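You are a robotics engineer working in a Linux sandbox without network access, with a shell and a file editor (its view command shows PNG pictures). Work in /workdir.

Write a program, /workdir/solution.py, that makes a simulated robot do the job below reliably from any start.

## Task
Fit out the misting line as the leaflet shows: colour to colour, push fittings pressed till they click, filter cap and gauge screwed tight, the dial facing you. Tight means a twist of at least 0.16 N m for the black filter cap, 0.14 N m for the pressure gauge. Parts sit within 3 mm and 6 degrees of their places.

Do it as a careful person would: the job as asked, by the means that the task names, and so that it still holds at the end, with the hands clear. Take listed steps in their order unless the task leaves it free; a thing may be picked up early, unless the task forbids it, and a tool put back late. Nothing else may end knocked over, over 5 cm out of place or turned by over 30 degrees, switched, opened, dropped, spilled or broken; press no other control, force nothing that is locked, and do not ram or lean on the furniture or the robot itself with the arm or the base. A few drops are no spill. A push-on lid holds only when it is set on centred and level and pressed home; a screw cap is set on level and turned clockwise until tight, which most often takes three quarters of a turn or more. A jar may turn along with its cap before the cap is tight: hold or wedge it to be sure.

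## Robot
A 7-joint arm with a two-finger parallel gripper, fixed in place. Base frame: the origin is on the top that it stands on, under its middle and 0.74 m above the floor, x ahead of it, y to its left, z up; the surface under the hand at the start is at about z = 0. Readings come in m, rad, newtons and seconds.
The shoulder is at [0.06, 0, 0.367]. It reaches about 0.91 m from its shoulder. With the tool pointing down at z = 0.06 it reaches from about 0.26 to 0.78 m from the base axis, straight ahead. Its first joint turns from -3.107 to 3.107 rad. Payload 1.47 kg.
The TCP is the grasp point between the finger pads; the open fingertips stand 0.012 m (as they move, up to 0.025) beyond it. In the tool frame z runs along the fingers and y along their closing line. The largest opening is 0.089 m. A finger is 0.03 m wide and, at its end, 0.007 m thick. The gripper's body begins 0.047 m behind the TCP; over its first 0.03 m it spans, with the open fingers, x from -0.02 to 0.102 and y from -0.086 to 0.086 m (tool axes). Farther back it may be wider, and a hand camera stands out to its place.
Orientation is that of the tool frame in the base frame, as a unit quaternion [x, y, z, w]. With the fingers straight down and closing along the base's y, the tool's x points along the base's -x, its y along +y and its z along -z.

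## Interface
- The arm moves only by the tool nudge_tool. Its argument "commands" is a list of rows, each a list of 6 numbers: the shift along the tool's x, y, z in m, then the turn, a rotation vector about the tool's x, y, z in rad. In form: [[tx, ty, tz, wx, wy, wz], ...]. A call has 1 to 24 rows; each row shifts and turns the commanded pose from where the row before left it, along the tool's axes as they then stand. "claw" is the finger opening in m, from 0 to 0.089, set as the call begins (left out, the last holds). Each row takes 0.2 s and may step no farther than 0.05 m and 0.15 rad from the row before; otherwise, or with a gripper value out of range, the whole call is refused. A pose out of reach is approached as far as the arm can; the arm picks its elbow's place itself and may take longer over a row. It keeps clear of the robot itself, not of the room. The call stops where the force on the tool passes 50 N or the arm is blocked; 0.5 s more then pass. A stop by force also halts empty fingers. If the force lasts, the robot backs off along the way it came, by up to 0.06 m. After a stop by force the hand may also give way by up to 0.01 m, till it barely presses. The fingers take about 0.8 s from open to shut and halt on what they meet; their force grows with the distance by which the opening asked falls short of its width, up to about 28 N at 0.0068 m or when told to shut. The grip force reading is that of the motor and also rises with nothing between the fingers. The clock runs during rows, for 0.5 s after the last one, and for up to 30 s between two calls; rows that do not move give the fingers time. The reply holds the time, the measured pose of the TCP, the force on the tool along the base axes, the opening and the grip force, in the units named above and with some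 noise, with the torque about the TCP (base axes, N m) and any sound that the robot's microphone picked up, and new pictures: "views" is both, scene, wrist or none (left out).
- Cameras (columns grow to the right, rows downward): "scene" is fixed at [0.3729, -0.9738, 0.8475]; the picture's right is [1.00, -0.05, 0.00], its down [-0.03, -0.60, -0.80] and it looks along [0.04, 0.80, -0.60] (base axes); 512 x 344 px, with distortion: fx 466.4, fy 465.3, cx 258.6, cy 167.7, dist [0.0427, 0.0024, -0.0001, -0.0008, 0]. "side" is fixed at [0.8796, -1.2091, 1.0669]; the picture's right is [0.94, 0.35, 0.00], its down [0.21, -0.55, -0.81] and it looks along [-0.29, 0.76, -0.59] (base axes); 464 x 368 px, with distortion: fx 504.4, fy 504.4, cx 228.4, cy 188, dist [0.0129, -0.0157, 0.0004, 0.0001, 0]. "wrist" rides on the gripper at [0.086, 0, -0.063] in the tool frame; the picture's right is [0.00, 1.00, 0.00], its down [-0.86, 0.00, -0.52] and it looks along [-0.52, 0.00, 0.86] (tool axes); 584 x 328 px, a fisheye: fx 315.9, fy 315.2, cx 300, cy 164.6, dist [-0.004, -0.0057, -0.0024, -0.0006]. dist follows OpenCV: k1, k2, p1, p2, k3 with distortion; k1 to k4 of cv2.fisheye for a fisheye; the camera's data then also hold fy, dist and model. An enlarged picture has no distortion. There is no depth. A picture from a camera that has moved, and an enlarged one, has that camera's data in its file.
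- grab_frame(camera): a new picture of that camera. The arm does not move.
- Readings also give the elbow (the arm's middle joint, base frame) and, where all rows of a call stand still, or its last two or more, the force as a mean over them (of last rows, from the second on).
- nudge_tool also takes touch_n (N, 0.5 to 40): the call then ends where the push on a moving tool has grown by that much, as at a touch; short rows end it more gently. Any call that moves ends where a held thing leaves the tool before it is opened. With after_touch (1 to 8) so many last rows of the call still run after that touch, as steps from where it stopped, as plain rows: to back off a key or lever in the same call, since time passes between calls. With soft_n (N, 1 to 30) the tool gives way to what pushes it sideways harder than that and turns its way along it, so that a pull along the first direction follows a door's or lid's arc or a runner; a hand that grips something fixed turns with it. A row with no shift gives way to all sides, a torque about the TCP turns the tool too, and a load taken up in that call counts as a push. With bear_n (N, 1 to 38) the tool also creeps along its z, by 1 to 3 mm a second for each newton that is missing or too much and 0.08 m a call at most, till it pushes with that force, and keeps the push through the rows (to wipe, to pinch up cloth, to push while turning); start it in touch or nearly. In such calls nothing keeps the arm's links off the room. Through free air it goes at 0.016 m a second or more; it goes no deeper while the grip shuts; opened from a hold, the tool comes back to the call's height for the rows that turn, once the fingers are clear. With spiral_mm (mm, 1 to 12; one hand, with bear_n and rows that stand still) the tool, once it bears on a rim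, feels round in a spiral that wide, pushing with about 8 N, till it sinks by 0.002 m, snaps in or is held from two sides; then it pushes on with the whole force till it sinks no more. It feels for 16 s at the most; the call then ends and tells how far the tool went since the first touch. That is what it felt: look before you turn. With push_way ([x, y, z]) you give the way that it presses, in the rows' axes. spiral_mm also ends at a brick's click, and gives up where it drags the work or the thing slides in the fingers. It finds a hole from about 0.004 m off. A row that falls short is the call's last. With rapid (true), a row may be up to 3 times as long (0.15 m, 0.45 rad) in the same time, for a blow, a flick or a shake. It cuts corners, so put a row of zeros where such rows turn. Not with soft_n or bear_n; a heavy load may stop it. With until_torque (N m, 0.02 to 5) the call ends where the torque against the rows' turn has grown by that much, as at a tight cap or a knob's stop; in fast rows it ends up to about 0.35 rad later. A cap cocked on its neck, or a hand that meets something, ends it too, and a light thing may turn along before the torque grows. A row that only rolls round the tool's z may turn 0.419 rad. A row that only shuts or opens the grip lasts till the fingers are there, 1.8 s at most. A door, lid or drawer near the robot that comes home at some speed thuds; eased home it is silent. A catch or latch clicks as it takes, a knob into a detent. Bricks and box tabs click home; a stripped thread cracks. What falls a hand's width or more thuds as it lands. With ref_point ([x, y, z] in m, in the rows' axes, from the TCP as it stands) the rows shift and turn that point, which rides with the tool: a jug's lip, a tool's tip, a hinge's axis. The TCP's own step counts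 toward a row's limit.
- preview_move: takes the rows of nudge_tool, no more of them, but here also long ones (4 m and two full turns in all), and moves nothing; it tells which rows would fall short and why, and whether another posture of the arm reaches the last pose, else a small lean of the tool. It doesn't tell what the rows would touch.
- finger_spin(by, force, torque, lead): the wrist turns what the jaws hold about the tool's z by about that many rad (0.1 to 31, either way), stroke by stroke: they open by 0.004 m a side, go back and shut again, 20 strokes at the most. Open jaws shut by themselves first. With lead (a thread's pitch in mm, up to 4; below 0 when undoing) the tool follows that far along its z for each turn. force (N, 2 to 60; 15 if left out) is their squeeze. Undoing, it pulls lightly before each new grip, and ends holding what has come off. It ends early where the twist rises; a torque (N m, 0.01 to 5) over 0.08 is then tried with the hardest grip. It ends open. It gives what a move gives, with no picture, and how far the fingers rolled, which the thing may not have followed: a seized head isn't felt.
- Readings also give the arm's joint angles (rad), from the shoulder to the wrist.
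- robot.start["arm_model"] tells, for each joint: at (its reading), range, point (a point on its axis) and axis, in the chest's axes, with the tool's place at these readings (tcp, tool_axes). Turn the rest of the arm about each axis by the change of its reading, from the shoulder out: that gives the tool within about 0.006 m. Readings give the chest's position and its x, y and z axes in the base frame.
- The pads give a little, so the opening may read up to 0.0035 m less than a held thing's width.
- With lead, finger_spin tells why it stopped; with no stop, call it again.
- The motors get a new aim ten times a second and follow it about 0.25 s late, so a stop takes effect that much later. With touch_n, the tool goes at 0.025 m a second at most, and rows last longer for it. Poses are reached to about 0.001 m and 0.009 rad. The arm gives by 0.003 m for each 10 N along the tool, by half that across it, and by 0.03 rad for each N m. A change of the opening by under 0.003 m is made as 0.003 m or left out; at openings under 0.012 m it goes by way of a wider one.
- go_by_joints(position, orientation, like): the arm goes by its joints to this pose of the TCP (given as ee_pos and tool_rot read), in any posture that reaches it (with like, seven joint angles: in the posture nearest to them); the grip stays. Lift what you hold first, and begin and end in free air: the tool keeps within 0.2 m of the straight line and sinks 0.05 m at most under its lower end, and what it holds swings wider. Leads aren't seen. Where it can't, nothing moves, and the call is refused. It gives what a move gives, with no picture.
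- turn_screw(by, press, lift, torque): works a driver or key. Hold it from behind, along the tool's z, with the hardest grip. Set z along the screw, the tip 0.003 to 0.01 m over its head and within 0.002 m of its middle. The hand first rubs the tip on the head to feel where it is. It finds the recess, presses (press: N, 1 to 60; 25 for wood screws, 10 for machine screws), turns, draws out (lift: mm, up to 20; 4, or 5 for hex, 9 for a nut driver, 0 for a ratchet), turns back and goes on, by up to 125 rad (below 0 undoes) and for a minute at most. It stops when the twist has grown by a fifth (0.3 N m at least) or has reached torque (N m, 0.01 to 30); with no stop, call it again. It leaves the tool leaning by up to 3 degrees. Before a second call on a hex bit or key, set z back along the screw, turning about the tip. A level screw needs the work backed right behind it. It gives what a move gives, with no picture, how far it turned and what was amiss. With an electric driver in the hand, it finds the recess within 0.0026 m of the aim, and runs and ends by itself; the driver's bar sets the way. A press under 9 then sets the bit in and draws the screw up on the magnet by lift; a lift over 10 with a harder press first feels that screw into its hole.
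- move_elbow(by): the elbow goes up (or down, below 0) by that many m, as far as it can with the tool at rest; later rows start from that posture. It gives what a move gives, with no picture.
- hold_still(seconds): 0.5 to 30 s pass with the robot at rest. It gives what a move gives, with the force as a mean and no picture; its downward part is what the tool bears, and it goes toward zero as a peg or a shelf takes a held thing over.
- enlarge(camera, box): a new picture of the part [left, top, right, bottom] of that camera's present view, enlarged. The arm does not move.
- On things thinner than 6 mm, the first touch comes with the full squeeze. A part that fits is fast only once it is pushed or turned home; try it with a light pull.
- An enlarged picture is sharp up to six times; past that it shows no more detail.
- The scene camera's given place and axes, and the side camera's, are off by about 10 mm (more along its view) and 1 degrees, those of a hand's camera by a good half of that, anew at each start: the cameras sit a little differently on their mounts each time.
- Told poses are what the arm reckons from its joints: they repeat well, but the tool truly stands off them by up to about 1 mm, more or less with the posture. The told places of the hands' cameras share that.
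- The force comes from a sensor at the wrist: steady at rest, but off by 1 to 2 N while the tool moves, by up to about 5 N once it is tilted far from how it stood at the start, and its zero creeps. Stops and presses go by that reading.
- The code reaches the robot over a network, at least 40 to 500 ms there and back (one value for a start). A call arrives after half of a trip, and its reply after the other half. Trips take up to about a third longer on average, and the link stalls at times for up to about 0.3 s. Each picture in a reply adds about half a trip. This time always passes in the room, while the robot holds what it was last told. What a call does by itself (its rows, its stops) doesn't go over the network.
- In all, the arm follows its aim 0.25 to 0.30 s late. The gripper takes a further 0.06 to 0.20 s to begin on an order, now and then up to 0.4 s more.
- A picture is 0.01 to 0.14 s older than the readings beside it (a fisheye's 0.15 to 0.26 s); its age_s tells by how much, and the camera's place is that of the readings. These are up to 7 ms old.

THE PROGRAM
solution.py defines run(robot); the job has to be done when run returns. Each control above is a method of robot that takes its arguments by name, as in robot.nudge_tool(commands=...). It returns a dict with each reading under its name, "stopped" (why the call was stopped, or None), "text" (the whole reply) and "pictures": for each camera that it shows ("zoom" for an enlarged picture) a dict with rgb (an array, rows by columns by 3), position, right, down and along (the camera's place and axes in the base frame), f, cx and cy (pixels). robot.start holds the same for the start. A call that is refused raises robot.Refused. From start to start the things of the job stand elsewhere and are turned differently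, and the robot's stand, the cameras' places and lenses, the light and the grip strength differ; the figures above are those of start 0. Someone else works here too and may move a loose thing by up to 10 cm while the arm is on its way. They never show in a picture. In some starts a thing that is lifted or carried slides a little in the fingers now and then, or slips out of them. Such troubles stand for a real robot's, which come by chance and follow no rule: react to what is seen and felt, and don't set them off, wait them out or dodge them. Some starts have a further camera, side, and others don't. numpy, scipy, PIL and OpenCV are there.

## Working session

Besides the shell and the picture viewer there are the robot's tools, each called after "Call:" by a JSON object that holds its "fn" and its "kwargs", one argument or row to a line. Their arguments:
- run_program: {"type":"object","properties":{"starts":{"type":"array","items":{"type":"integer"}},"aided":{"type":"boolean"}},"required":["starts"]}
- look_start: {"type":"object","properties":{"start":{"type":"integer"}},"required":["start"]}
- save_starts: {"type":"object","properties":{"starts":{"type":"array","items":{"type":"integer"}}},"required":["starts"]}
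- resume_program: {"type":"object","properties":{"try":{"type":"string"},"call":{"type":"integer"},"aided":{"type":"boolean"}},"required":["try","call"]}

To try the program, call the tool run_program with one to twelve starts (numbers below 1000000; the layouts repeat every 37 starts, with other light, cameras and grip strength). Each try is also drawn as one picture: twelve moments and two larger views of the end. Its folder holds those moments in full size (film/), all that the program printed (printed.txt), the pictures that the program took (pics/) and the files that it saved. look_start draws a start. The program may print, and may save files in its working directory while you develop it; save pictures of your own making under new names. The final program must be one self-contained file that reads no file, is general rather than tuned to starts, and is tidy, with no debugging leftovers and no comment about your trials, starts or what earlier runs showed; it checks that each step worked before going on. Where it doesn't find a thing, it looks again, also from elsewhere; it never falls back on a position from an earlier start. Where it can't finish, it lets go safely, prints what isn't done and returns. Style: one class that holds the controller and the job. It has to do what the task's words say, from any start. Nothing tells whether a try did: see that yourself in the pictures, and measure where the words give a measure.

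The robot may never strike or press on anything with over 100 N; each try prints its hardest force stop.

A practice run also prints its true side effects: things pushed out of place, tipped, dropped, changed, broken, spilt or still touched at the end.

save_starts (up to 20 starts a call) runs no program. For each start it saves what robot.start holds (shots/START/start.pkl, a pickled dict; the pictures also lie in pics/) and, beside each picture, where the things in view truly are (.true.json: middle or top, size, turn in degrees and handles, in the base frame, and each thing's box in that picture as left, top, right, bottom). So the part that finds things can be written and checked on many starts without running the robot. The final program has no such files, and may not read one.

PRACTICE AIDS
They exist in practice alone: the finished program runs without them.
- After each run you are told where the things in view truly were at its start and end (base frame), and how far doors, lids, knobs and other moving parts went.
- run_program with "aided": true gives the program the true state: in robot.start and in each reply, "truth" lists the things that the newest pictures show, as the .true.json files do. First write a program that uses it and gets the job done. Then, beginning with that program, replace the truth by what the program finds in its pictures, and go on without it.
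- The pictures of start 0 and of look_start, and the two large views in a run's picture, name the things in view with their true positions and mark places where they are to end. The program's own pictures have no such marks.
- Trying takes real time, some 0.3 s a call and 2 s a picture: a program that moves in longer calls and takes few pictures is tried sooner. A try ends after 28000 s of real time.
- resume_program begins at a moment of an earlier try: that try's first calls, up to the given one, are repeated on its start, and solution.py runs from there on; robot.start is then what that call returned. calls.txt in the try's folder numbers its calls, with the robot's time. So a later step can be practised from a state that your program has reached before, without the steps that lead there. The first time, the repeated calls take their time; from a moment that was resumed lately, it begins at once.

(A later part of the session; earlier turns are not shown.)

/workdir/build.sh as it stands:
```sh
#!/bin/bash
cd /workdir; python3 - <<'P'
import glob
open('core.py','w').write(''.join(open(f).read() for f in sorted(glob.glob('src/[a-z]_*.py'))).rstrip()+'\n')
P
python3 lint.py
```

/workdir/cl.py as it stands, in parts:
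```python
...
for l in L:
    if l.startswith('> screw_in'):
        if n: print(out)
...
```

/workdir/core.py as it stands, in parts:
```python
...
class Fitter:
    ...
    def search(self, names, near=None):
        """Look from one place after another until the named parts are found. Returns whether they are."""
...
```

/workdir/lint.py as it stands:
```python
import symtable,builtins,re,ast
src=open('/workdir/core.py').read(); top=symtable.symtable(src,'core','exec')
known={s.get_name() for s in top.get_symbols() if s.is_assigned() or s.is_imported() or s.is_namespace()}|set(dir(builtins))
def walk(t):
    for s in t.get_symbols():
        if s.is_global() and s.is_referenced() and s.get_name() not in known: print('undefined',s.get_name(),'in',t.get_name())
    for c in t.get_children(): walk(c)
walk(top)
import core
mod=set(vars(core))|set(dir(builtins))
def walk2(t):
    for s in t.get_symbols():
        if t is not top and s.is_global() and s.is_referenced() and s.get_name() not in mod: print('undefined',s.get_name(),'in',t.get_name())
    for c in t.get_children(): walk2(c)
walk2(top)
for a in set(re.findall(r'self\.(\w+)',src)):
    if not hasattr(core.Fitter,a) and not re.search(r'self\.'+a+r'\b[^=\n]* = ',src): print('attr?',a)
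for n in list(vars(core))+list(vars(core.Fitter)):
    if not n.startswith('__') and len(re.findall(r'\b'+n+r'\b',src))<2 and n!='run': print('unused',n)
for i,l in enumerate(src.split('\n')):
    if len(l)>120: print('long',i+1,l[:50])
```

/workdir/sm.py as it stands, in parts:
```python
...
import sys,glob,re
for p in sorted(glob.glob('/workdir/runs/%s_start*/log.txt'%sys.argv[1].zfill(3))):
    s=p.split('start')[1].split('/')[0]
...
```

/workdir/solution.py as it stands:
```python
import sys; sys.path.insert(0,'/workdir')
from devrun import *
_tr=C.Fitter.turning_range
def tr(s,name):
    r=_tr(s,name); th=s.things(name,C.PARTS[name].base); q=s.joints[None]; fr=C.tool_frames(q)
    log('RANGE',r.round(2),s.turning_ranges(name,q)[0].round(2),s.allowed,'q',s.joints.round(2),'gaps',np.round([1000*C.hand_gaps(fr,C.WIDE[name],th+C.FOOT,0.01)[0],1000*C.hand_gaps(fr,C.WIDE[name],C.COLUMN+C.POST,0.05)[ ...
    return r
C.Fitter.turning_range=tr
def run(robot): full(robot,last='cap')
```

```bash
cd /workdir && cat > tq.py <<'E'
"""tightening torque sequence of the last screw_in: tq.py name runs"""
import sys,glob,re
for run in sys.argv[2:]:
  for p in sorted(glob.glob('runs/%s_start*/log.txt'%run.zfill(3))):
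    out=[];cur=None
    for l in open(p):
        if l.startswith('> screw_in '+sys.argv[1]): cur=[]; out.append(cur)
        elif l.startswith('> press'): cur=None
        elif cur is not None:
            if l.startswith('> regrip'): cur.append('|')
            m=re.search(r"'sum': \[.*?, ([-0-9.]+)\].*F \[.*?\] \[(.*?), (.*?), (.*?)\]",l)
            if m and float(m[1])>5 and 'claw' not in l: cur.append(('U' if 'until' in l else '')+'%d'%round(100*float(m[4]))+('~' if max(abs(float(m[2])),abs(float(m[3])))>0.15 else ''))
    if out: print(p[5:-8].replace('_start',':'),' '.join(out[-1][-16:]))
E
python3 tq.py gauge 42 43 44; echo; python3 tq.py cap 44 47
```

```text
042:248 | U-13 15 13 18 20 19 21 22 23 25 24 25 24 25 31
042:324 | U-9 11 11 13 16 18 21 22 23 24 2 15 21 25 68
042:491 15 16 19 20 22 22 22 24 22 25 23 24 23 25 26 51
042:65 | U-10 15 14 18 20 21 24 27 26 26 26 26 26 26 45
042:740 | U-12 16 15 20 20 22 24 24 26 24 25 24 26 24 54
042:741 11 12 15 17 18 20 20 21 22~ 19 23 21 22 21 27~ 72
042:742 U2~ | U5 8 -2 14 -20~ -20~ -1 -21 U-25 24 23 23 30~ 81~
042:743 U-13 10 13 15 19 17 18 20 22 22 24 21 24 24 24 47
042:744 U-13 14 14 17 19 22 21 24 24 25 22 25 24 25 24 54
042:745 U3~ | U4~ U3~ | U-11 -13 -15~ 1 14~ 7 -22~ 2 -3 25 91
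042:746 U-13 13 14 15 19 21 17 22 22 22 22 23 21 23 22 52
042:747 U-13 13 16 17 19 22 23 23 24 24 22 24 23 25 23 39
043:748 14 14 18 21 20 22 20 23 22 24 23 25 24 24 25 40
043:749 14 16 17 20 22 23 22 23 22 23 23 24 24 24 24 51
043:752 U-12 13 15 17 17 22 24 22 25 23 25 24 25 23 25 43
043:753 U-13 14 16 18 19 21 23 21 25 23 24 22 25~ 23 25 52
043:754 | U-15 15 17 19 22 23 24 24 25 23 25 23~ 25 24 47
043:755 U-4 | U-15 16 16 19 18 21 23 23 23 23 24 23 24 44
043:756 | U1 U-15 15 16 18 18 22 24~ 22 23 23~ 24 23 23 49
043:758 8 10 10 13 17 19 19 19 19 21 20 21 20 21 21 47
043:759 | U-16 17 15 19 20 20 24 23 23 23 24 22 25 24 73
043:760 12 13 14 16 19 21 21 23 22 22 22 24 21 24 27 52
044:751 11 12 16 16 19 21 18 23 25~ 25 23~ 22 25~ 22 26 70
044:753 11 14 15 15 19 22~ 22 23 25~ 24~ 25 24 25 23 25 40
044:756 U-15 14 15 18 20 23 22 22 24 23 24 24 25 24 24 43
044:757 U-2 | U-3 U-1~ | U-10 -1 16~ 16~ -17~ -20 3 24~ 13 -24~ 89~
044:758 U1 | U-16 13 14 16 18 19 21 22 21 23 22 23 22 31
044:759 U-12 14 12 15 18 20 23 24 22 24 24 24 25 23 23 44
044:763 16 17 16 17 22 23 25 27 25 27 25 25 27 26 30 72
044:771 U2~ | U-14 10 14 14 18 18 20 23 21 21~ 21 22 24~ 31
044:772 U-12 14 16 19 19 23 26 25 26 26 26 26 24 25 31 53
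044:774 U-4~ U-14 12 13 15 16 18 20 22~ 23 21 23 22 22 22 53~
044:775 15 13 17 20 21 21 22 24 23 24 25 23 25 24 25 34
044:776 11 14 15 17 20 20 21 22 21 23 21 22 22~ 23 26 69

044:751 U-5~ | U-2 12 14 16 19 24 25 25 26 28 28 27 30 32
044:753 18 22 23 22 26 22 27 27 29 27 28 27 29 28 28 32
044:756 | U-11 13 15 18 20 22 22 23 25 26 28 27 27~ 28 31~
044:757 -7~ 6~ -13~ -7 U-18 23 25 21 26 15 25 17~ 25 27 19 49
044:758 5 11 17 22 18 21 27 23 19 28 22 29 22 28 25 31
044:759 | U-2 16 16 19 22 21 22 22 22 27 24 28 23 28 30
044:763 17 13 23 18 21 27 23 28 25 30 28 30 30 30 28 55
044:771 16 18 19 24 22 24 24 26 20 28 27 28 26 26 27 45
044:772 | U6~ U-5~ U-2~ | U-4~ -11~ -6 21~ -10 26~ -24~ -17~ 21 16 32~
044:774 10 13 15 16 19 23 23 24 23 26 24 27 28 27 29 30
044:775 U3 U10 | 7 8 12 15 18 19 18 24 27 24 28 26 31
044:776 20 23 22 24 25 26 25 28 23 28 26 29 27 29 28 66
047:1119 20 22 24 22 26 25 28 27 29 27 29 29 24 29 26 53
047:1131 22 23 24 25 26 26 25 28 29 29 29 30 30 30 30 39
047:749 13~ 1~ 12 17 18 21 23 27 27 30 26 28 29 30 27 55
047:757 2~ 1~ 2~ -1~ U-4~ U-16~ -17~ 21~ 12~ -24~ | 25 26 27 29 30
047:775 22 23 20 24 24 26 28 29 30 29 28 26 28 26 25~ 34
```

```bash
cd /workdir && ./build.sh; cp core.py solution.py; cp core.py final_048.py; rm -rf src_048; cp -r src src_048
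```

```text
(no output)
```

Call:
{"fn": "run_program", "kwargs": {
  "starts": [1111,1114,1117,1120,1123,1126,1129,1132,1135,1138,1141,1144]
}}

```text
start 1111: the program ran to its end; ended at 2340 s after 1318 calls; force stops 0; side effects: none; picture: runs/048_start1111/film.png
truly, at the start (base frame, m): filter screen middle [0.158, 0.383, 0.033], turned 122.0 degrees; black filter cap middle [0.228, 0.312, 0.016], turned -36.0 degrees; pressure gauge middle [0.566, 0.022, 0.01], turned -149.0 degrees; red tap knob middle [0.301, 0.418, 0.013], turned 114.0 degrees; white bung middle [0.195, 0.107, 0.013], turned -63.0 degrees; blue riser middle [0.384, 0.2, 0.046], turned -45.0 degrees; yellow riser middle [0.419, 0.165, 0.056], turned -45.0 degrees; green riser middle [0.349, 0.235, 0.066], turned -45.0 degrees; blue check valve middle [0.248, -0.035, 0.013], turned 119.0 degrees; yellow check valve middle [0.528, 0.154, 0.013], turned -164.0 degrees; green check valve middle [0.308, -0.137, 0.013], turned -123.0 degrees; blue mist nozzle middle [0.52, 0.05, 0.009], turned 74.0 degrees; yellow mist nozzle middle [0.414, 0.071, 0.009], turned -100.0 degrees; green mist nozzle middle [0.507, -0.051, 0.009], turned -102.0 degrees; misting leaflet middle [0.582, 0.298, 0.133], turned -45.0 degrees; riser holder middle [0.412, 0.172, 0.011], turned -45.0 degrees
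truly, at the end (base frame, m): filter screen middle [0.19, 0.211, 0.055], turned 138.0 degrees; black filter cap middle [0.19, 0.211, 0.079], turned -16.0 degrees; pressure gauge middle [0.281, 0.119, 0.089], turned -46.0 degrees; red tap knob middle [0.235, 0.165, 0.071], turned 69.0 degrees; white bung middle [0.44, -0.04, 0.067], turned 176.0 degrees; blue riser middle [0.327, 0.073, 0.09], turned -72.0 degrees; yellow riser middle [0.366, 0.034, 0.1], turned -59.0 degrees; green riser middle [0.405, -0.005, 0.11], turned -75.0 degrees; blue check valve middle [0.327, 0.073, 0.135], turned 45.0 degrees; yellow check valve middle [0.366, 0.034, 0.155], turned -119.0 degrees; green check valve middle [0.405, -0.005, 0.175], turned -61.0 degrees; blue mist nozzle middle [0.327, 0.073, 0.16], turned 92.0 degrees; yellow mist nozzle middle [0.366, 0.034, 0.18], turned 129.0 degrees; green mist nozzle middle [0.405, -0.005, 0.2], turned -107.0 degrees; riser holder middle [0.412, 0.172, 0.011], turned -45.0 degrees; misting leaflet middle [0.582, 0.298, 0.133], turned -45.0 degrees
gauge: the grip has failed
bung: it needs a new grip
blue riser: it can't be made out from here and needs a look from elsewhere
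The misting line is fitted out.

start 1114: the program ran to its end; ended at 1766 s after 1228 calls; force stops 0; side effects: none; picture: runs/048_start1114/film.png
truly, at the start (base frame, m): filter screen middle [0.253, -0.126, 0.033], turned -72.0 degrees; black filter cap middle [0.349, 0.152, 0.016], turned 25.0 degrees; pressure gauge middle [0.506, 0.114, 0.01], turned 54.0 degrees; red tap knob middle [0.214, 0.223, 0.013], turned 90.0 degrees; white bung middle [0.304, 0.28, 0.013], turned -140.0 degrees; blue riser middle [0.438, 0.064, 0.046], turned -44.0 degrees; yellow riser middle [0.474, 0.029, 0.056], turned -44.0 degrees; green riser middle [0.402, 0.098, 0.066], turned -44.0 degrees; blue check valve middle [0.703, -0.15, 0.013], turned 35.0 degrees; yellow check valve middle [0.577, 0.035, 0.013], turned 157.0 degrees; green check valve middle [0.611, -0.088, 0.013], turned -137.0 degrees; blue mist nozzle middle [0.401, -0.151, 0.009], turned 116.0 degrees; yellow mist nozzle middle [0.663, -0.38, 0.009], turned -32.0 degrees; green mist nozzle middle [0.455, -0.265, 0.009], turned -34.0 degrees; misting leaflet middle [0.623, 0.199, 0.133], turned -45.0 degrees; riser holder middle [0.467, 0.036, 0.011], turned -44.0 degrees
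truly, at the end (base frame, m): filter screen middle [0.26, 0.069, 0.055], turned 3.0 degrees; black filter cap middle [0.26, 0.069, 0.079], turned -66.0 degrees; pressure gauge middle [0.352, -0.023, 0.089], turned -45.0 degrees; red tap knob middle [0.306, 0.023, 0.071], turned 0.0 degrees; white bung middle [0.511, -0.182, 0.068], turned 130.0 degrees; blue riser middle [0.398, -0.069, 0.09], turned -72.0 degrees; yellow riser middle [0.437, -0.107, 0.1], turned -59.0 degrees; green riser middle [0.476, -0.146, 0.11], turned -88.0 degrees; blue check valve middle [0.398, -0.069, 0.135], turned 43.0 degrees; yellow check valve middle [0.437, -0.107, 0.155], turned -133.0 degrees; green check valve middle [0.476, -0.146, 0.175], turned 15.0 degrees; blue mist nozzle middle [0.398, -0.069, 0.16], turned -124.0 degrees; yellow mist nozzle middle [0.437, -0.107, 0.18], turned -120.0 degrees; green mist nozzle middle [0.476, -0.146, 0.2], turned -90.0 degrees; riser holder middle [0.467, 0.036, 0.011], turned -44.0 degrees
The misting line is fitted out.

start 1117: the program ran to its end; ended at 1770 s after 1246 calls; force stops 0; side effects: none; picture: runs/048_start1117/film.png
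truly, at the start (base frame, m): filter screen middle [0.332, 0.22, 0.033], turned 171.0 degrees; black filter cap middle [0.067, 0.269, 0.016], turned -8.0 degrees; pressure gauge middle [0.231, 0.089, 0.017], turned -54.0 degrees; red tap knob middle [0.39, 0.275, 0.013], turned -59.0 degrees; white bung middle [0.344, 0.406, 0.013], turned 107.0 degrees; blue riser middle [0.462, 0.124, 0.046], turned -38.0 degrees; yellow riser middle [0.501, 0.093, 0.056], turned -38.0 degrees; green riser middle [0.423, 0.155, 0.066], turned -38.0 degrees; blue check valve middle [0.494, 0.212, 0.013], turned 116.0 degrees; yellow check valve middle [0.616, -0.238, 0.013], turned 137.0 degrees; green check valve middle [0.646, 0.043, 0.013], turned 133.0 degrees; blue mist nozzle middle [0.63, -0.015, 0.009], turned -47.0 degrees; yellow mist nozzle middle [0.38, -0.132, 0.009], turned -54.0 degrees; green mist nozzle middle [0.319, -0.006, 0.009], turned 70.0 degrees; riser holder middle [0.493, 0.099, 0.011], turned -38.0 degrees
truly, at the end (base frame, m): filter screen middle [0.26, 0.14, 0.055], turned 172.0 degrees; black filter cap middle [0.26, 0.14, 0.079], turned -52.0 degrees; pressure gauge middle [0.352, 0.048, 0.089], turned -43.0 degrees; red tap knob middle [0.306, 0.094, 0.071], turned -179.0 degrees; white bung middle [0.511, -0.111, 0.067], turned 32.0 degrees; blue riser middle [0.398, 0.002, 0.09], turned -55.0 degrees; yellow riser middle [0.437, -0.037, 0.1], turned -54.0 degrees; green riser middle [0.476, -0.076, 0.11], turned -69.0 degrees; blue check valve middle [0.398, 0.002, 0.135], turned 43.0 degrees; yellow check valve middle [0.437, -0.037, 0.155], turned 43.0 degrees; green check valve middle [0.476, -0.076, 0.175], turned 44.0 degrees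; blue mist nozzle middle [0.398, 0.002, 0.16], turned 75.0 degrees; yellow mist nozzle middle [0.437, -0.037, 0.18], turned -133.0 degrees; green mist nozzle middle [0.476, -0.076, 0.2], turned -144.0 degrees; riser holder middle [0.493, 0.099, 0.011], turned -39.0 degrees
The misting line is fitted out.

start 1120: the program ran to its end; ended at 2093 s after 1211 calls; force stops 0; side effects: none; picture: runs/048_start1120/film.png
truly, at the start (base frame, m): filter screen middle [0.069, 0.414, 0.033], turned -156.0 degrees; black filter cap middle [0.28, 0.304, 0.016], turned -139.0 degrees; pressure gauge middle [0.432, 0.243, 0.01], turned 57.0 degrees; red tap knob middle [0.252, 0.411, 0.013], turned 172.0 degrees; white bung middle [0.142, 0.438, 0.013], turned 167.0 degrees; blue riser middle [0.364, 0.184, 0.046], turned -39.0 degrees; yellow riser middle [0.403, 0.153, 0.056], turned -39.0 degrees; green riser middle [0.325, 0.215, 0.066], turned -39.0 degrees; blue check valve middle [0.297, -0.191, 0.013], turned 119.0 degrees; yellow check valve middle [0.6, -0.153, 0.013], turned 131.0 degrees; green check valve middle [0.56, -0.194, 0.013], turned -5.0 degrees; blue mist nozzle middle [0.194, 0.076, 0.009], turned 48.0 degrees; yellow mist nozzle middle [0.573, 0.012, 0.009], turned -22.0 degrees; green mist nozzle middle [0.554, -0.047, 0.009], turned 14.0 degrees; riser holder middle [0.395, 0.159, 0.011], turned -39.0 degrees
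truly, at the end (base frame, m): filter screen middle [0.189, 0.211, 0.055], turned -154.0 degrees; black filter cap middle [0.19, 0.211, 0.079], turned 70.0 degrees; pressure gauge middle [0.281, 0.119, 0.089], turned -45.0 degrees; red tap knob middle [0.235, 0.165, 0.071], turned 67.0 degrees; white bung middle [0.441, -0.04, 0.067], turned 41.0 degrees; blue riser middle [0.327, 0.073, 0.09], turned -55.0 degrees; yellow riser middle [0.366, 0.034, 0.1], turned -53.0 degrees; green riser middle [0.405, -0.005, 0.11], turned -84.0 degrees; blue check valve middle [0.327, 0.073, 0.135], turned 60.0 degrees; yellow check valve middle [0.366, 0.034, 0.155], turned 46.0 degrees; green check valve middle [0.405, -0.005, 0.175], turned 0.0 degrees; blue mist nozzle middle [0.327, 0.073, 0.16], turned -15.0 degrees; yellow mist nozzle middle [0.366, 0.034, 0.18], turned -120.0 degrees; green mist nozzle middle [0.405, -0.005, 0.2], turned -45.0 degrees; riser holder middle [0.395, 0.159, 0.011], turned -39.0 degrees
bung: it is not where it was
blue nozzle: it has slipped out of the fingers
The misting line is fitted out.

start 1123: the program ran to its end; ended at 2123 s after 1251 calls; force stops 3, the hardest at 50 N; side effects: none; picture: runs/048_start1123/film.png
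truly, at the start (base frame, m): filter screen middle [0.432, 0.223, 0.033], turned 121.0 degrees; black filter cap middle [0.264, 0.291, 0.016], turned -79.0 degrees; pressure gauge middle [0.356, 0.155, 0.01], turned -87.0 degrees; red tap knob middle [0.228, 0.212, 0.013], turned 77.0 degrees; white bung middle [0.403, 0.079, 0.013], turned 21.0 degrees; blue riser middle [0.49, 0.094, 0.046], turned -45.0 degrees; yellow riser middle [0.525, 0.059, 0.056], turned -45.0 degrees; green riser middle [0.455, 0.129, 0.066], turned -45.0 degrees; blue check valve middle [0.654, -0.177, 0.013], turned 74.0 degrees; yellow check valve middle [0.79, -0.216, 0.013], turned 46.0 degrees; green check valve middle [0.671, -0.266, 0.013], turned 142.0 degrees; blue mist nozzle middle [0.502, -0.016, 0.009], turned 146.0 degrees; yellow mist nozzle middle [0.643, -0.061, 0.009], turned -176.0 degrees; green mist nozzle middle [0.4, -0.129, 0.009], turned -82.0 degrees; riser holder middle [0.518, 0.066, 0.011], turned -45.0 degrees
truly, at the end (base frame, m): filter screen middle [0.295, 0.104, 0.055], turned 106.0 degrees; black filter cap middle [0.296, 0.105, 0.079], turned -49.0 degrees; pressure gauge middle [0.387, 0.013, 0.089], turned -48.0 degrees; red tap knob middle [0.342, 0.059, 0.071], turned 3.0 degrees; white bung middle [0.547, -0.146, 0.067], turned -9.0 degrees; blue riser middle [0.433, -0.033, 0.09], turned -60.0 degrees; yellow riser middle [0.472, -0.072, 0.1], turned -60.0 degrees; green riser middle [0.511, -0.111, 0.11], turned -74.0 degrees; blue check valve middle [0.433, -0.033, 0.135], turned 45.0 degrees; yellow check valve middle [0.472, -0.072, 0.155], turned 43.0 degrees; green check valve middle [0.511, -0.111, 0.175], turned -74.0 degrees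; blue mist nozzle middle [0.433, -0.033, 0.16], turned -138.0 degrees; yellow mist nozzle middle [0.472, -0.072, 0.18], turned -135.0 degrees; green mist nozzle middle [0.511, -0.111, 0.2], turned -90.0 degrees; riser holder middle [0.518, 0.066, 0.011], turned -45.0 degrees; misting leaflet middle [0.679, 0.189, 0.133], turned -46.0 degrees
The misting line is fitted out.

start 1126: the program ran to its end; ended at 1973 s after 1228 calls; force stops 1, the hardest at 50 N; side effects: none; picture: runs/048_start1126/film.png
truly, at the start (base frame, m): filter screen middle [0.487, 0.423, 0.033], turned 74.0 degrees; black filter cap middle [0.427, 0.258, 0.016], turned -143.0 degrees; pressure gauge middle [0.236, 0.054, 0.01], turned -54.0 degrees; red tap knob middle [0.311, 0.733, 0.013], turned 180.0 degrees; white bung middle [0.398, 0.672, 0.013], turned 34.0 degrees; blue riser middle [0.405, 0.471, 0.046], turned -82.0 degrees; yellow riser middle [0.412, 0.421, 0.056], turned -82.0 degrees; green riser middle [0.398, 0.52, 0.066], turned -82.0 degrees; blue check valve middle [0.507, 0.008, 0.013], turned 102.0 degrees; yellow check valve middle [0.433, 0.086, 0.013], turned 138.0 degrees; green check valve middle [0.202, 0.4, 0.013], turned -14.0 degrees; blue mist nozzle middle [0.354, 0.109, 0.009], turned -149.0 degrees; yellow mist nozzle middle [0.204, 0.311, 0.009], turned -120.0 degrees; green mist nozzle middle [0.368, 0.172, 0.009], turned 70.0 degrees; riser holder middle [0.411, 0.431, 0.011], turned -82.0 degrees; misting leaflet middle [0.624, 0.444, 0.133], turned -89.0 degrees
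truly, at the end (base frame, m): filter screen middle [0.282, 0.565, 0.055], turned 104.0 degrees; black filter cap middle [0.283, 0.565, 0.079], turned -106.0 degrees; pressure gauge middle [0.283, 0.435, 0.089], turned -92.0 degrees; red tap knob middle [0.283, 0.5, 0.071], turned 60.0 degrees; white bung middle [0.283, 0.21, 0.067], turned 109.0 degrees; blue riser middle [0.283, 0.37, 0.09], turned -82.0 degrees; yellow riser middle [0.283, 0.315, 0.1], turned -80.0 degrees; green riser middle [0.283, 0.26, 0.11], turned -96.0 degrees; blue check valve middle [0.283, 0.37, 0.135], turned 45.0 degrees; yellow check valve middle [0.283, 0.315, 0.155], turned 74.0 degrees; green check valve middle [0.283, 0.26, 0.175], turned -14.0 degrees; blue mist nozzle middle [0.283, 0.37, 0.16], turned 180.0 degrees; yellow mist nozzle middle [0.283, 0.315, 0.18], turned 152.0 degrees; green mist nozzle middle [0.283, 0.26, 0.2], turned -45.0 degrees; riser holder middle [0.41, 0.431, 0.011], turned -82.0 degrees
knob: a pose is out of reach
The misting line is fitted out.

start 1129: the program ran to its end; ended at 1857 s after 1196 calls; force stops 0; side effects: none; picture: runs/048_start1129/film.png
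truly, at the start (base frame, m): filter screen middle [0.336, 0.247, 0.033], turned 53.0 degrees; black filter cap middle [0.248, 0.148, 0.016], turned -142.0 degrees; pressure gauge middle [0.508, -0.127, 0.022], turned -141.0 degrees; red tap knob middle [0.256, 0.321, 0.013], turned 65.0 degrees; white bung middle [0.264, -0.057, 0.013], turned -118.0 degrees; blue riser middle [0.448, 0.095, 0.046], turned -39.0 degrees; yellow riser middle [0.486, 0.063, 0.056], turned -39.0 degrees; green riser middle [0.409, 0.127, 0.066], turned -39.0 degrees; blue check valve middle [0.379, -0.142, 0.013], turned 92.0 degrees; yellow check valve middle [0.608, -0.158, 0.013], turned -9.0 degrees; green check valve middle [0.686, -0.113, 0.013], turned 162.0 degrees; blue mist nozzle middle [0.434, -0.227, 0.009], turned 178.0 degrees; yellow mist nozzle middle [0.664, -0.301, 0.009], turned 134.0 degrees; green mist nozzle middle [0.551, -0.06, 0.009], turned 67.0 degrees; riser holder middle [0.479, 0.07, 0.011], turned -39.0 degrees; misting leaflet middle [0.659, 0.164, 0.133], turned -45.0 degrees
truly, at the end (base frame, m): filter screen middle [0.295, 0.035, 0.055], turned 37.0 degrees; black filter cap middle [0.296, 0.034, 0.079], turned 162.0 degrees; pressure gauge middle [0.387, -0.058, 0.089], turned -48.0 degrees; red tap knob middle [0.342, -0.012, 0.071], turned 64.0 degrees; white bung middle [0.547, -0.217, 0.067], turned -13.0 degrees; blue riser middle [0.433, -0.104, 0.09], turned -67.0 degrees; yellow riser middle [0.472, -0.143, 0.1], turned -71.0 degrees; green riser middle [0.511, -0.182, 0.11], turned -84.0 degrees; blue check valve middle [0.433, -0.104, 0.135], turned 105.0 degrees; yellow check valve middle [0.472, -0.143, 0.155], turned -117.0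 degrees; green check valve middle [0.511, -0.182, 0.175], turned -75.0 degrees; blue mist nozzle middle [0.433, -0.104, 0.16], turned -135.0 degrees; yellow mist nozzle middle [0.472, -0.143, 0.18], turned -133.0 degrees; green mist nozzle middle [0.511, -0.182, 0.2], turned -105.0 degrees; riser holder middle [0.479, 0.07, 0.011], turned -39.0 degrees
The misting line is fitted out.

start 1132: the program ran to its end; ended at 2183 s after 1223 calls; force stops 1, the hardest at 50 N; side effects: none; picture: runs/048_start1132/film.png
truly, at the start (base frame, m): filter screen middle [0.246, 0.041, 0.033], turned 167.0 degrees; black filter cap middle [0.244, 0.32, 0.016], turned 0.0 degrees; pressure gauge middle [0.623, -0.167, 0.01], turned -73.0 degrees; red tap knob middle [0.099, 0.42, 0.013], turned 8.0 degrees; white bung middle [0.261, 0.228, 0.013], turned -107.0 degrees; blue riser middle [0.384, 0.247, 0.046], turned -49.0 degrees; yellow riser middle [0.417, 0.21, 0.056], turned -49.0 degrees; green riser middle [0.351, 0.285, 0.066], turned -49.0 degrees; blue check valve middle [0.528, -0.07, 0.013], turned 114.0 degrees; yellow check valve middle [0.594, 0.022, 0.013], turned 159.0 degrees; green check valve middle [0.485, 0.001, 0.013], turned 105.0 degrees; blue mist nozzle middle [0.285, -0.116, 0.009], turned 178.0 degrees; yellow mist nozzle middle [0.537, 0.08, 0.009], turned -78.0 degrees; green mist nozzle middle [0.264, -0.17, 0.009], turned -34.0 degrees; misting leaflet middle [0.609, 0.258, 0.133], turned -48.0 degrees; riser holder middle [0.41, 0.217, 0.011], turned -49.0 degrees
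truly, at the end (base frame, m): filter screen middle [0.189, 0.21, 0.055], turned -133.0 degrees; black filter cap middle [0.19, 0.211, 0.079], turned 1.0 degrees; pressure gauge middle [0.281, 0.119, 0.089], turned -45.0 degrees; red tap knob middle [0.235, 0.165, 0.071], turned 23.0 degrees; white bung middle [0.44, -0.04, 0.068], turned -167.0 degrees; blue riser middle [0.327, 0.073, 0.09], turned -79.0 degrees; yellow riser middle [0.366, 0.034, 0.1], turned -78.0 degrees; green riser middle [0.405, -0.005, 0.11], turned -94.0 degrees; blue check valve middle [0.327, 0.073, 0.135], turned 44.0 degrees; yellow check valve middle [0.366, 0.034, 0.155], turned 45.0 degrees; green check valve middle [0.405, -0.005, 0.175], turned -49.0 degrees; blue mist nozzle middle [0.327, 0.073, 0.16], turned 105.0 degrees; yellow mist nozzle middle [0.366, 0.034, 0.18], turned -119.0 degrees; green mist nozzle middle [0.405, -0.005, 0.2], turned -71.0 degrees; riser holder middle [0.41, 0.217, 0.011], turned -49.0 degrees; misting leaflet middle [0.609, 0.258, 0.133], turned -48.0 degrees
green valve: there is no room for the fingers
The misting line is fitted out.

start 1135: the program ran to its end; ended at 1587 s after 1100 calls; force stops 0; side effects: none; picture: runs/048_start1135/film.png
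truly, at the start (base frame, m): filter screen middle [0.135, 0.421, 0.033], turned 72.0 degrees; black filter cap middle [0.25, 0.303, 0.016], turned -63.0 degrees; pressure gauge middle [0.692, -0.066, 0.01], turned 113.0 degrees; red tap knob middle [0.404, 0.225, 0.013], turned -154.0 degrees; white bung middle [0.13, 0.345, 0.013], turned 100.0 degrees; blue riser middle [0.479, 0.081, 0.046], turned -24.0 degrees; yellow riser middle [0.524, 0.06, 0.056], turned -24.0 degrees; green riser middle [0.433, 0.101, 0.066], turned -24.0 degrees; blue check valve middle [0.408, -0.217, 0.013], turned 4.0 degrees; yellow check valve middle [0.614, -0.05, 0.013], turned -109.0 degrees; green check valve middle [0.275, -0.033, 0.013], turned -170.0 degrees; blue mist nozzle middle [0.468, -0.167, 0.009], turned 68.0 degrees; yellow mist nozzle middle [0.666, -0.27, 0.009], turned -115.0 degrees; green mist nozzle middle [0.559, -0.196, 0.009], turned -114.0 degrees
truly, at the end (base frame, m): filter screen middle [0.224, 0.175, 0.055], turned 42.0 degrees; black filter cap middle [0.225, 0.175, 0.079], turned -63.0 degrees; pressure gauge middle [0.317, 0.083, 0.089], turned -45.0 degrees; red tap knob middle [0.271, 0.129, 0.071], turned 176.0 degrees; white bung middle [0.476, -0.076, 0.068], turned -21.0 degrees; blue riser middle [0.363, 0.037, 0.09], turned -25.0 degrees; yellow riser middle [0.402, -0.001, 0.1], turned -24.0 degrees; green riser middle [0.441, -0.04, 0.11], turned -39.0 degrees; blue check valve middle [0.363, 0.037, 0.135], turned 105.0 degrees; yellow check valve middle [0.402, -0.001, 0.155], turned 45.0 degrees; green check valve middle [0.441, -0.04, 0.175], turned -120.0 degrees; blue mist nozzle middle [0.363, 0.037, 0.16], turned 105.0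 degrees; yellow mist nozzle middle [0.402, -0.001, 0.18], turned -135.0 degrees; green mist nozzle middle [0.441, -0.04, 0.2], turned -90.0 degrees; riser holder middle [0.515, 0.064, 0.011], turned -24.0 degrees; misting leaflet middle [0.561, 0.298, 0.133], turned -42.0 degrees
The misting line is fitted out.

start 1138: the program ran to its end; ended at 2276 s after 1492 calls; force stops 0; side effects: none; picture: runs/048_start1138/film.png
truly, at the start (base frame, m): filter screen middle [0.219, 0.217, 0.033], turned -113.0 degrees; black filter cap middle [0.292, 0.061, 0.016], turned 148.0 degrees; pressure gauge middle [0.358, -0.358, 0.01], turned -126.0 degrees; red tap knob middle [0.399, 0.169, 0.013], turned 126.0 degrees; white bung middle [0.415, 0.067, 0.013], turned -148.0 degrees; blue riser middle [0.344, -0.104, 0.046], turned -84.0 degrees; yellow riser middle [0.35, -0.154, 0.056], turned -84.0 degrees; green riser middle [0.339, -0.054, 0.066], turned -84.0 degrees; blue check valve middle [0.127, -0.186, 0.013], turned 86.0 degrees; yellow check valve middle [0.452, -0.456, 0.013], turned -106.0 degrees; green check valve middle [0.297, -0.545, 0.013], turned 165.0 degrees; blue mist nozzle middle [0.207, -0.537, 0.009], turned -88.0 degrees; yellow mist nozzle middle [0.087, -0.412, 0.009], turned -3.0 degrees; green mist nozzle middle [0.026, -0.318, 0.009], turned 3.0 degrees; misting leaflet middle [0.531, -0.183, 0.133], turned -90.0 degrees; riser holder middle [0.349, -0.144, 0.011], turned -84.0 degrees
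truly, at the end (base frame, m): filter screen middle [0.183, 0.015, 0.055], turned -83.0 degrees; black filter cap middle [0.183, 0.015, 0.079], turned 119.0 degrees; pressure gauge middle [0.183, -0.115, 0.089], turned -90.0 degrees; red tap knob middle [0.183, -0.05, 0.071], turned -115.0 degrees; white bung middle [0.183, -0.34, 0.067], turned 74.0 degrees; blue riser middle [0.183, -0.18, 0.09], turned 126.0 degrees; yellow riser middle [0.183, -0.235, 0.1], turned -113.0 degrees; green riser middle [0.183, -0.29, 0.11], turned -144.0 degrees; blue check valve middle [0.183, -0.18, 0.135], turned 41.0 degrees; yellow check valve middle [0.183, -0.235, 0.155], turned -165.0 degrees; green check valve middle [0.183, -0.29, 0.175], turned -61.0 degrees; blue mist nozzle middle [0.183, -0.18, 0.16], turned 47.0 degrees; yellow mist nozzle middle [0.183, -0.235, 0.18], turned 180.0 degrees; green mist nozzle middle [0.183, -0.29, 0.2], turned -150.0 degrees; riser holder middle [0.349, -0.144, 0.011], turned -84.0 degrees
blue valve: there is no room for the fingers
blue valve: it had to be slid out into the open
screen: it doesn't go in
knob: the arm refuses the way
bung: it is not where it was
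The misting line is fitted out.

start 1141: the program ran to its end; ended at 1826 s after 1276 calls; force stops 1, the hardest at 50 N; side effects: none; picture: runs/048_start1141/film.png
truly, at the start (base frame, m): filter screen middle [0.442, 0.215, 0.033], turned 2.0 degrees; black filter cap middle [0.233, 0.424, 0.016], turned -159.0 degrees; pressure gauge middle [0.491, 0.143, 0.01], turned 39.0 degrees; red tap knob middle [0.115, 0.535, 0.013], turned -52.0 degrees; white bung middle [0.288, 0.206, 0.013], turned -44.0 degrees; blue riser middle [0.375, 0.409, 0.046], turned -2.0 degrees; yellow riser middle [0.425, 0.407, 0.056], turned -2.0 degrees; green riser middle [0.326, 0.411, 0.066], turned -2.0 degrees; blue check valve middle [0.562, 0.119, 0.013], turned 49.0 degrees; yellow check valve middle [0.697, 0.232, 0.013], turned -20.0 degrees; green check valve middle [0.659, 0.374, 0.013], turned 3.0 degrees; blue mist nozzle middle [0.582, 0.437, 0.009], turned 9.0 degrees; yellow mist nozzle middle [0.494, 0.34, 0.009], turned -27.0 degrees; green mist nozzle middle [0.596, 0.393, 0.009], turned -174.0 degrees; misting leaflet middle [0.381, 0.604, 0.133], turned -1.0 degrees; riser holder middle [0.415, 0.407, 0.011], turned -2.0 degrees
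truly, at the end (base frame, m): filter screen middle [0.235, 0.283, 0.055], turned 32.0 degrees; black filter cap middle [0.235, 0.283, 0.079], turned -174.0 degrees; pressure gauge middle [0.365, 0.283, 0.089], turned 0.0 degrees; red tap knob middle [0.3, 0.283, 0.071], turned -68.0 degrees; white bung middle [0.59, 0.283, 0.067], turned -60.0 degrees; blue riser middle [0.43, 0.283, 0.09], turned -18.0 degrees; yellow riser middle [0.485, 0.283, 0.1], turned -17.0 degrees; green riser middle [0.54, 0.283, 0.11], turned -32.0 degrees; blue check valve middle [0.43, 0.283, 0.135], turned 134.0 degrees; yellow check valve middle [0.485, 0.283, 0.155], turned -88.0 degrees; green check valve middle [0.54, 0.283, 0.175], turned -59.0 degrees; blue mist nozzle middle [0.43, 0.283, 0.16], turned 135.0 degrees; yellow mist nozzle middle [0.485, 0.283, 0.18], turned -78.0 degrees; green mist nozzle middle [0.54, 0.283, 0.2], turned -59.0 degrees; riser holder middle [0.415, 0.407, 0.011], turned -2.0 degrees; misting leaflet middle [0.381, 0.604, 0.133], turned -1.0 degrees
yellow nozzle: there is no room for the fingers
yellow nozzle: it had to be slid out into the open
The misting line is fitted out.

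start 1144: the program ran to its end; ended at 1856 s after 1257 calls; force stops 0; side effects: none; picture: runs/048_start1144/film.png
truly, at the start (base frame, m): filter screen middle [0.664, 0.369, 0.033], turned -153.0 degrees; black filter cap middle [0.686, 0.24, 0.016], turned 30.0 degrees; pressure gauge middle [0.308, 0.122, 0.018], turned -101.0 degrees; red tap knob middle [0.575, 0.182, 0.013], turned -96.0 degrees; white bung middle [0.747, 0.133, 0.013], turned -145.0 degrees; blue riser middle [0.527, 0.045, 0.046], turned -139.0 degrees; yellow riser middle [0.489, 0.012, 0.056], turned -139.0 degrees; green riser middle [0.565, 0.077, 0.066], turned -139.0 degrees; blue check valve middle [0.268, -0.089, 0.013], turned -128.0 degrees; yellow check valve middle [0.414, 0.284, 0.013], turned -118.0 degrees; green check valve middle [0.186, -0.081, 0.013], turned 30.0 degrees; blue mist nozzle middle [0.235, 0.287, 0.009], turned -145.0 degrees; yellow mist nozzle middle [0.408, 0.064, 0.009], turned 108.0 degrees; green mist nozzle middle [0.363, -0.128, 0.009], turned -41.0 degrees; misting leaflet middle [0.621, -0.087, 0.133], turned -134.0 degrees; riser holder middle [0.497, 0.019, 0.011], turned -139.0 degrees
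truly, at the end (base frame, m): filter screen middle [0.529, 0.27, 0.055], turned -153.0 degrees; black filter cap middle [0.529, 0.27, 0.079], turned 31.0 degrees; pressure gauge middle [0.437, 0.178, 0.089], turned -135.0 degrees; red tap knob middle [0.483, 0.224, 0.071], turned -35.0 degrees; white bung middle [0.278, 0.019, 0.068], turned 129.0 degrees; blue riser middle [0.391, 0.132, 0.09], turned -140.0 degrees; yellow riser middle [0.352, 0.093, 0.1], turned -125.0 degrees; green riser middle [0.313, 0.054, 0.11], turned -140.0 degrees; blue check valve middle [0.391, 0.132, 0.135], turned 110.0 degrees; yellow check valve middle [0.352, 0.093, 0.155], turned -49.0 degrees; green check valve middle [0.313, 0.054, 0.175], turned -65.0 degrees; blue mist nozzle middle [0.391, 0.132, 0.16], turned 104.0 degrees; yellow mist nozzle middle [0.352, 0.093, 0.18], turned 106.0 degrees; green mist nozzle middle [0.313, 0.054, 0.2], turned -116.0 degrees; riser holder middle [0.497, 0.019, 0.011], turned -139.0 degrees; misting leaflet middle [0.621, -0.087, 0.133], turned -134.0 degrees
yellow valve: it can't be made out from here and needs a look from elsewhere
yellow valve: it is not where it was
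green valve: there is no room for the fingers
The misting line is fitted out.
```

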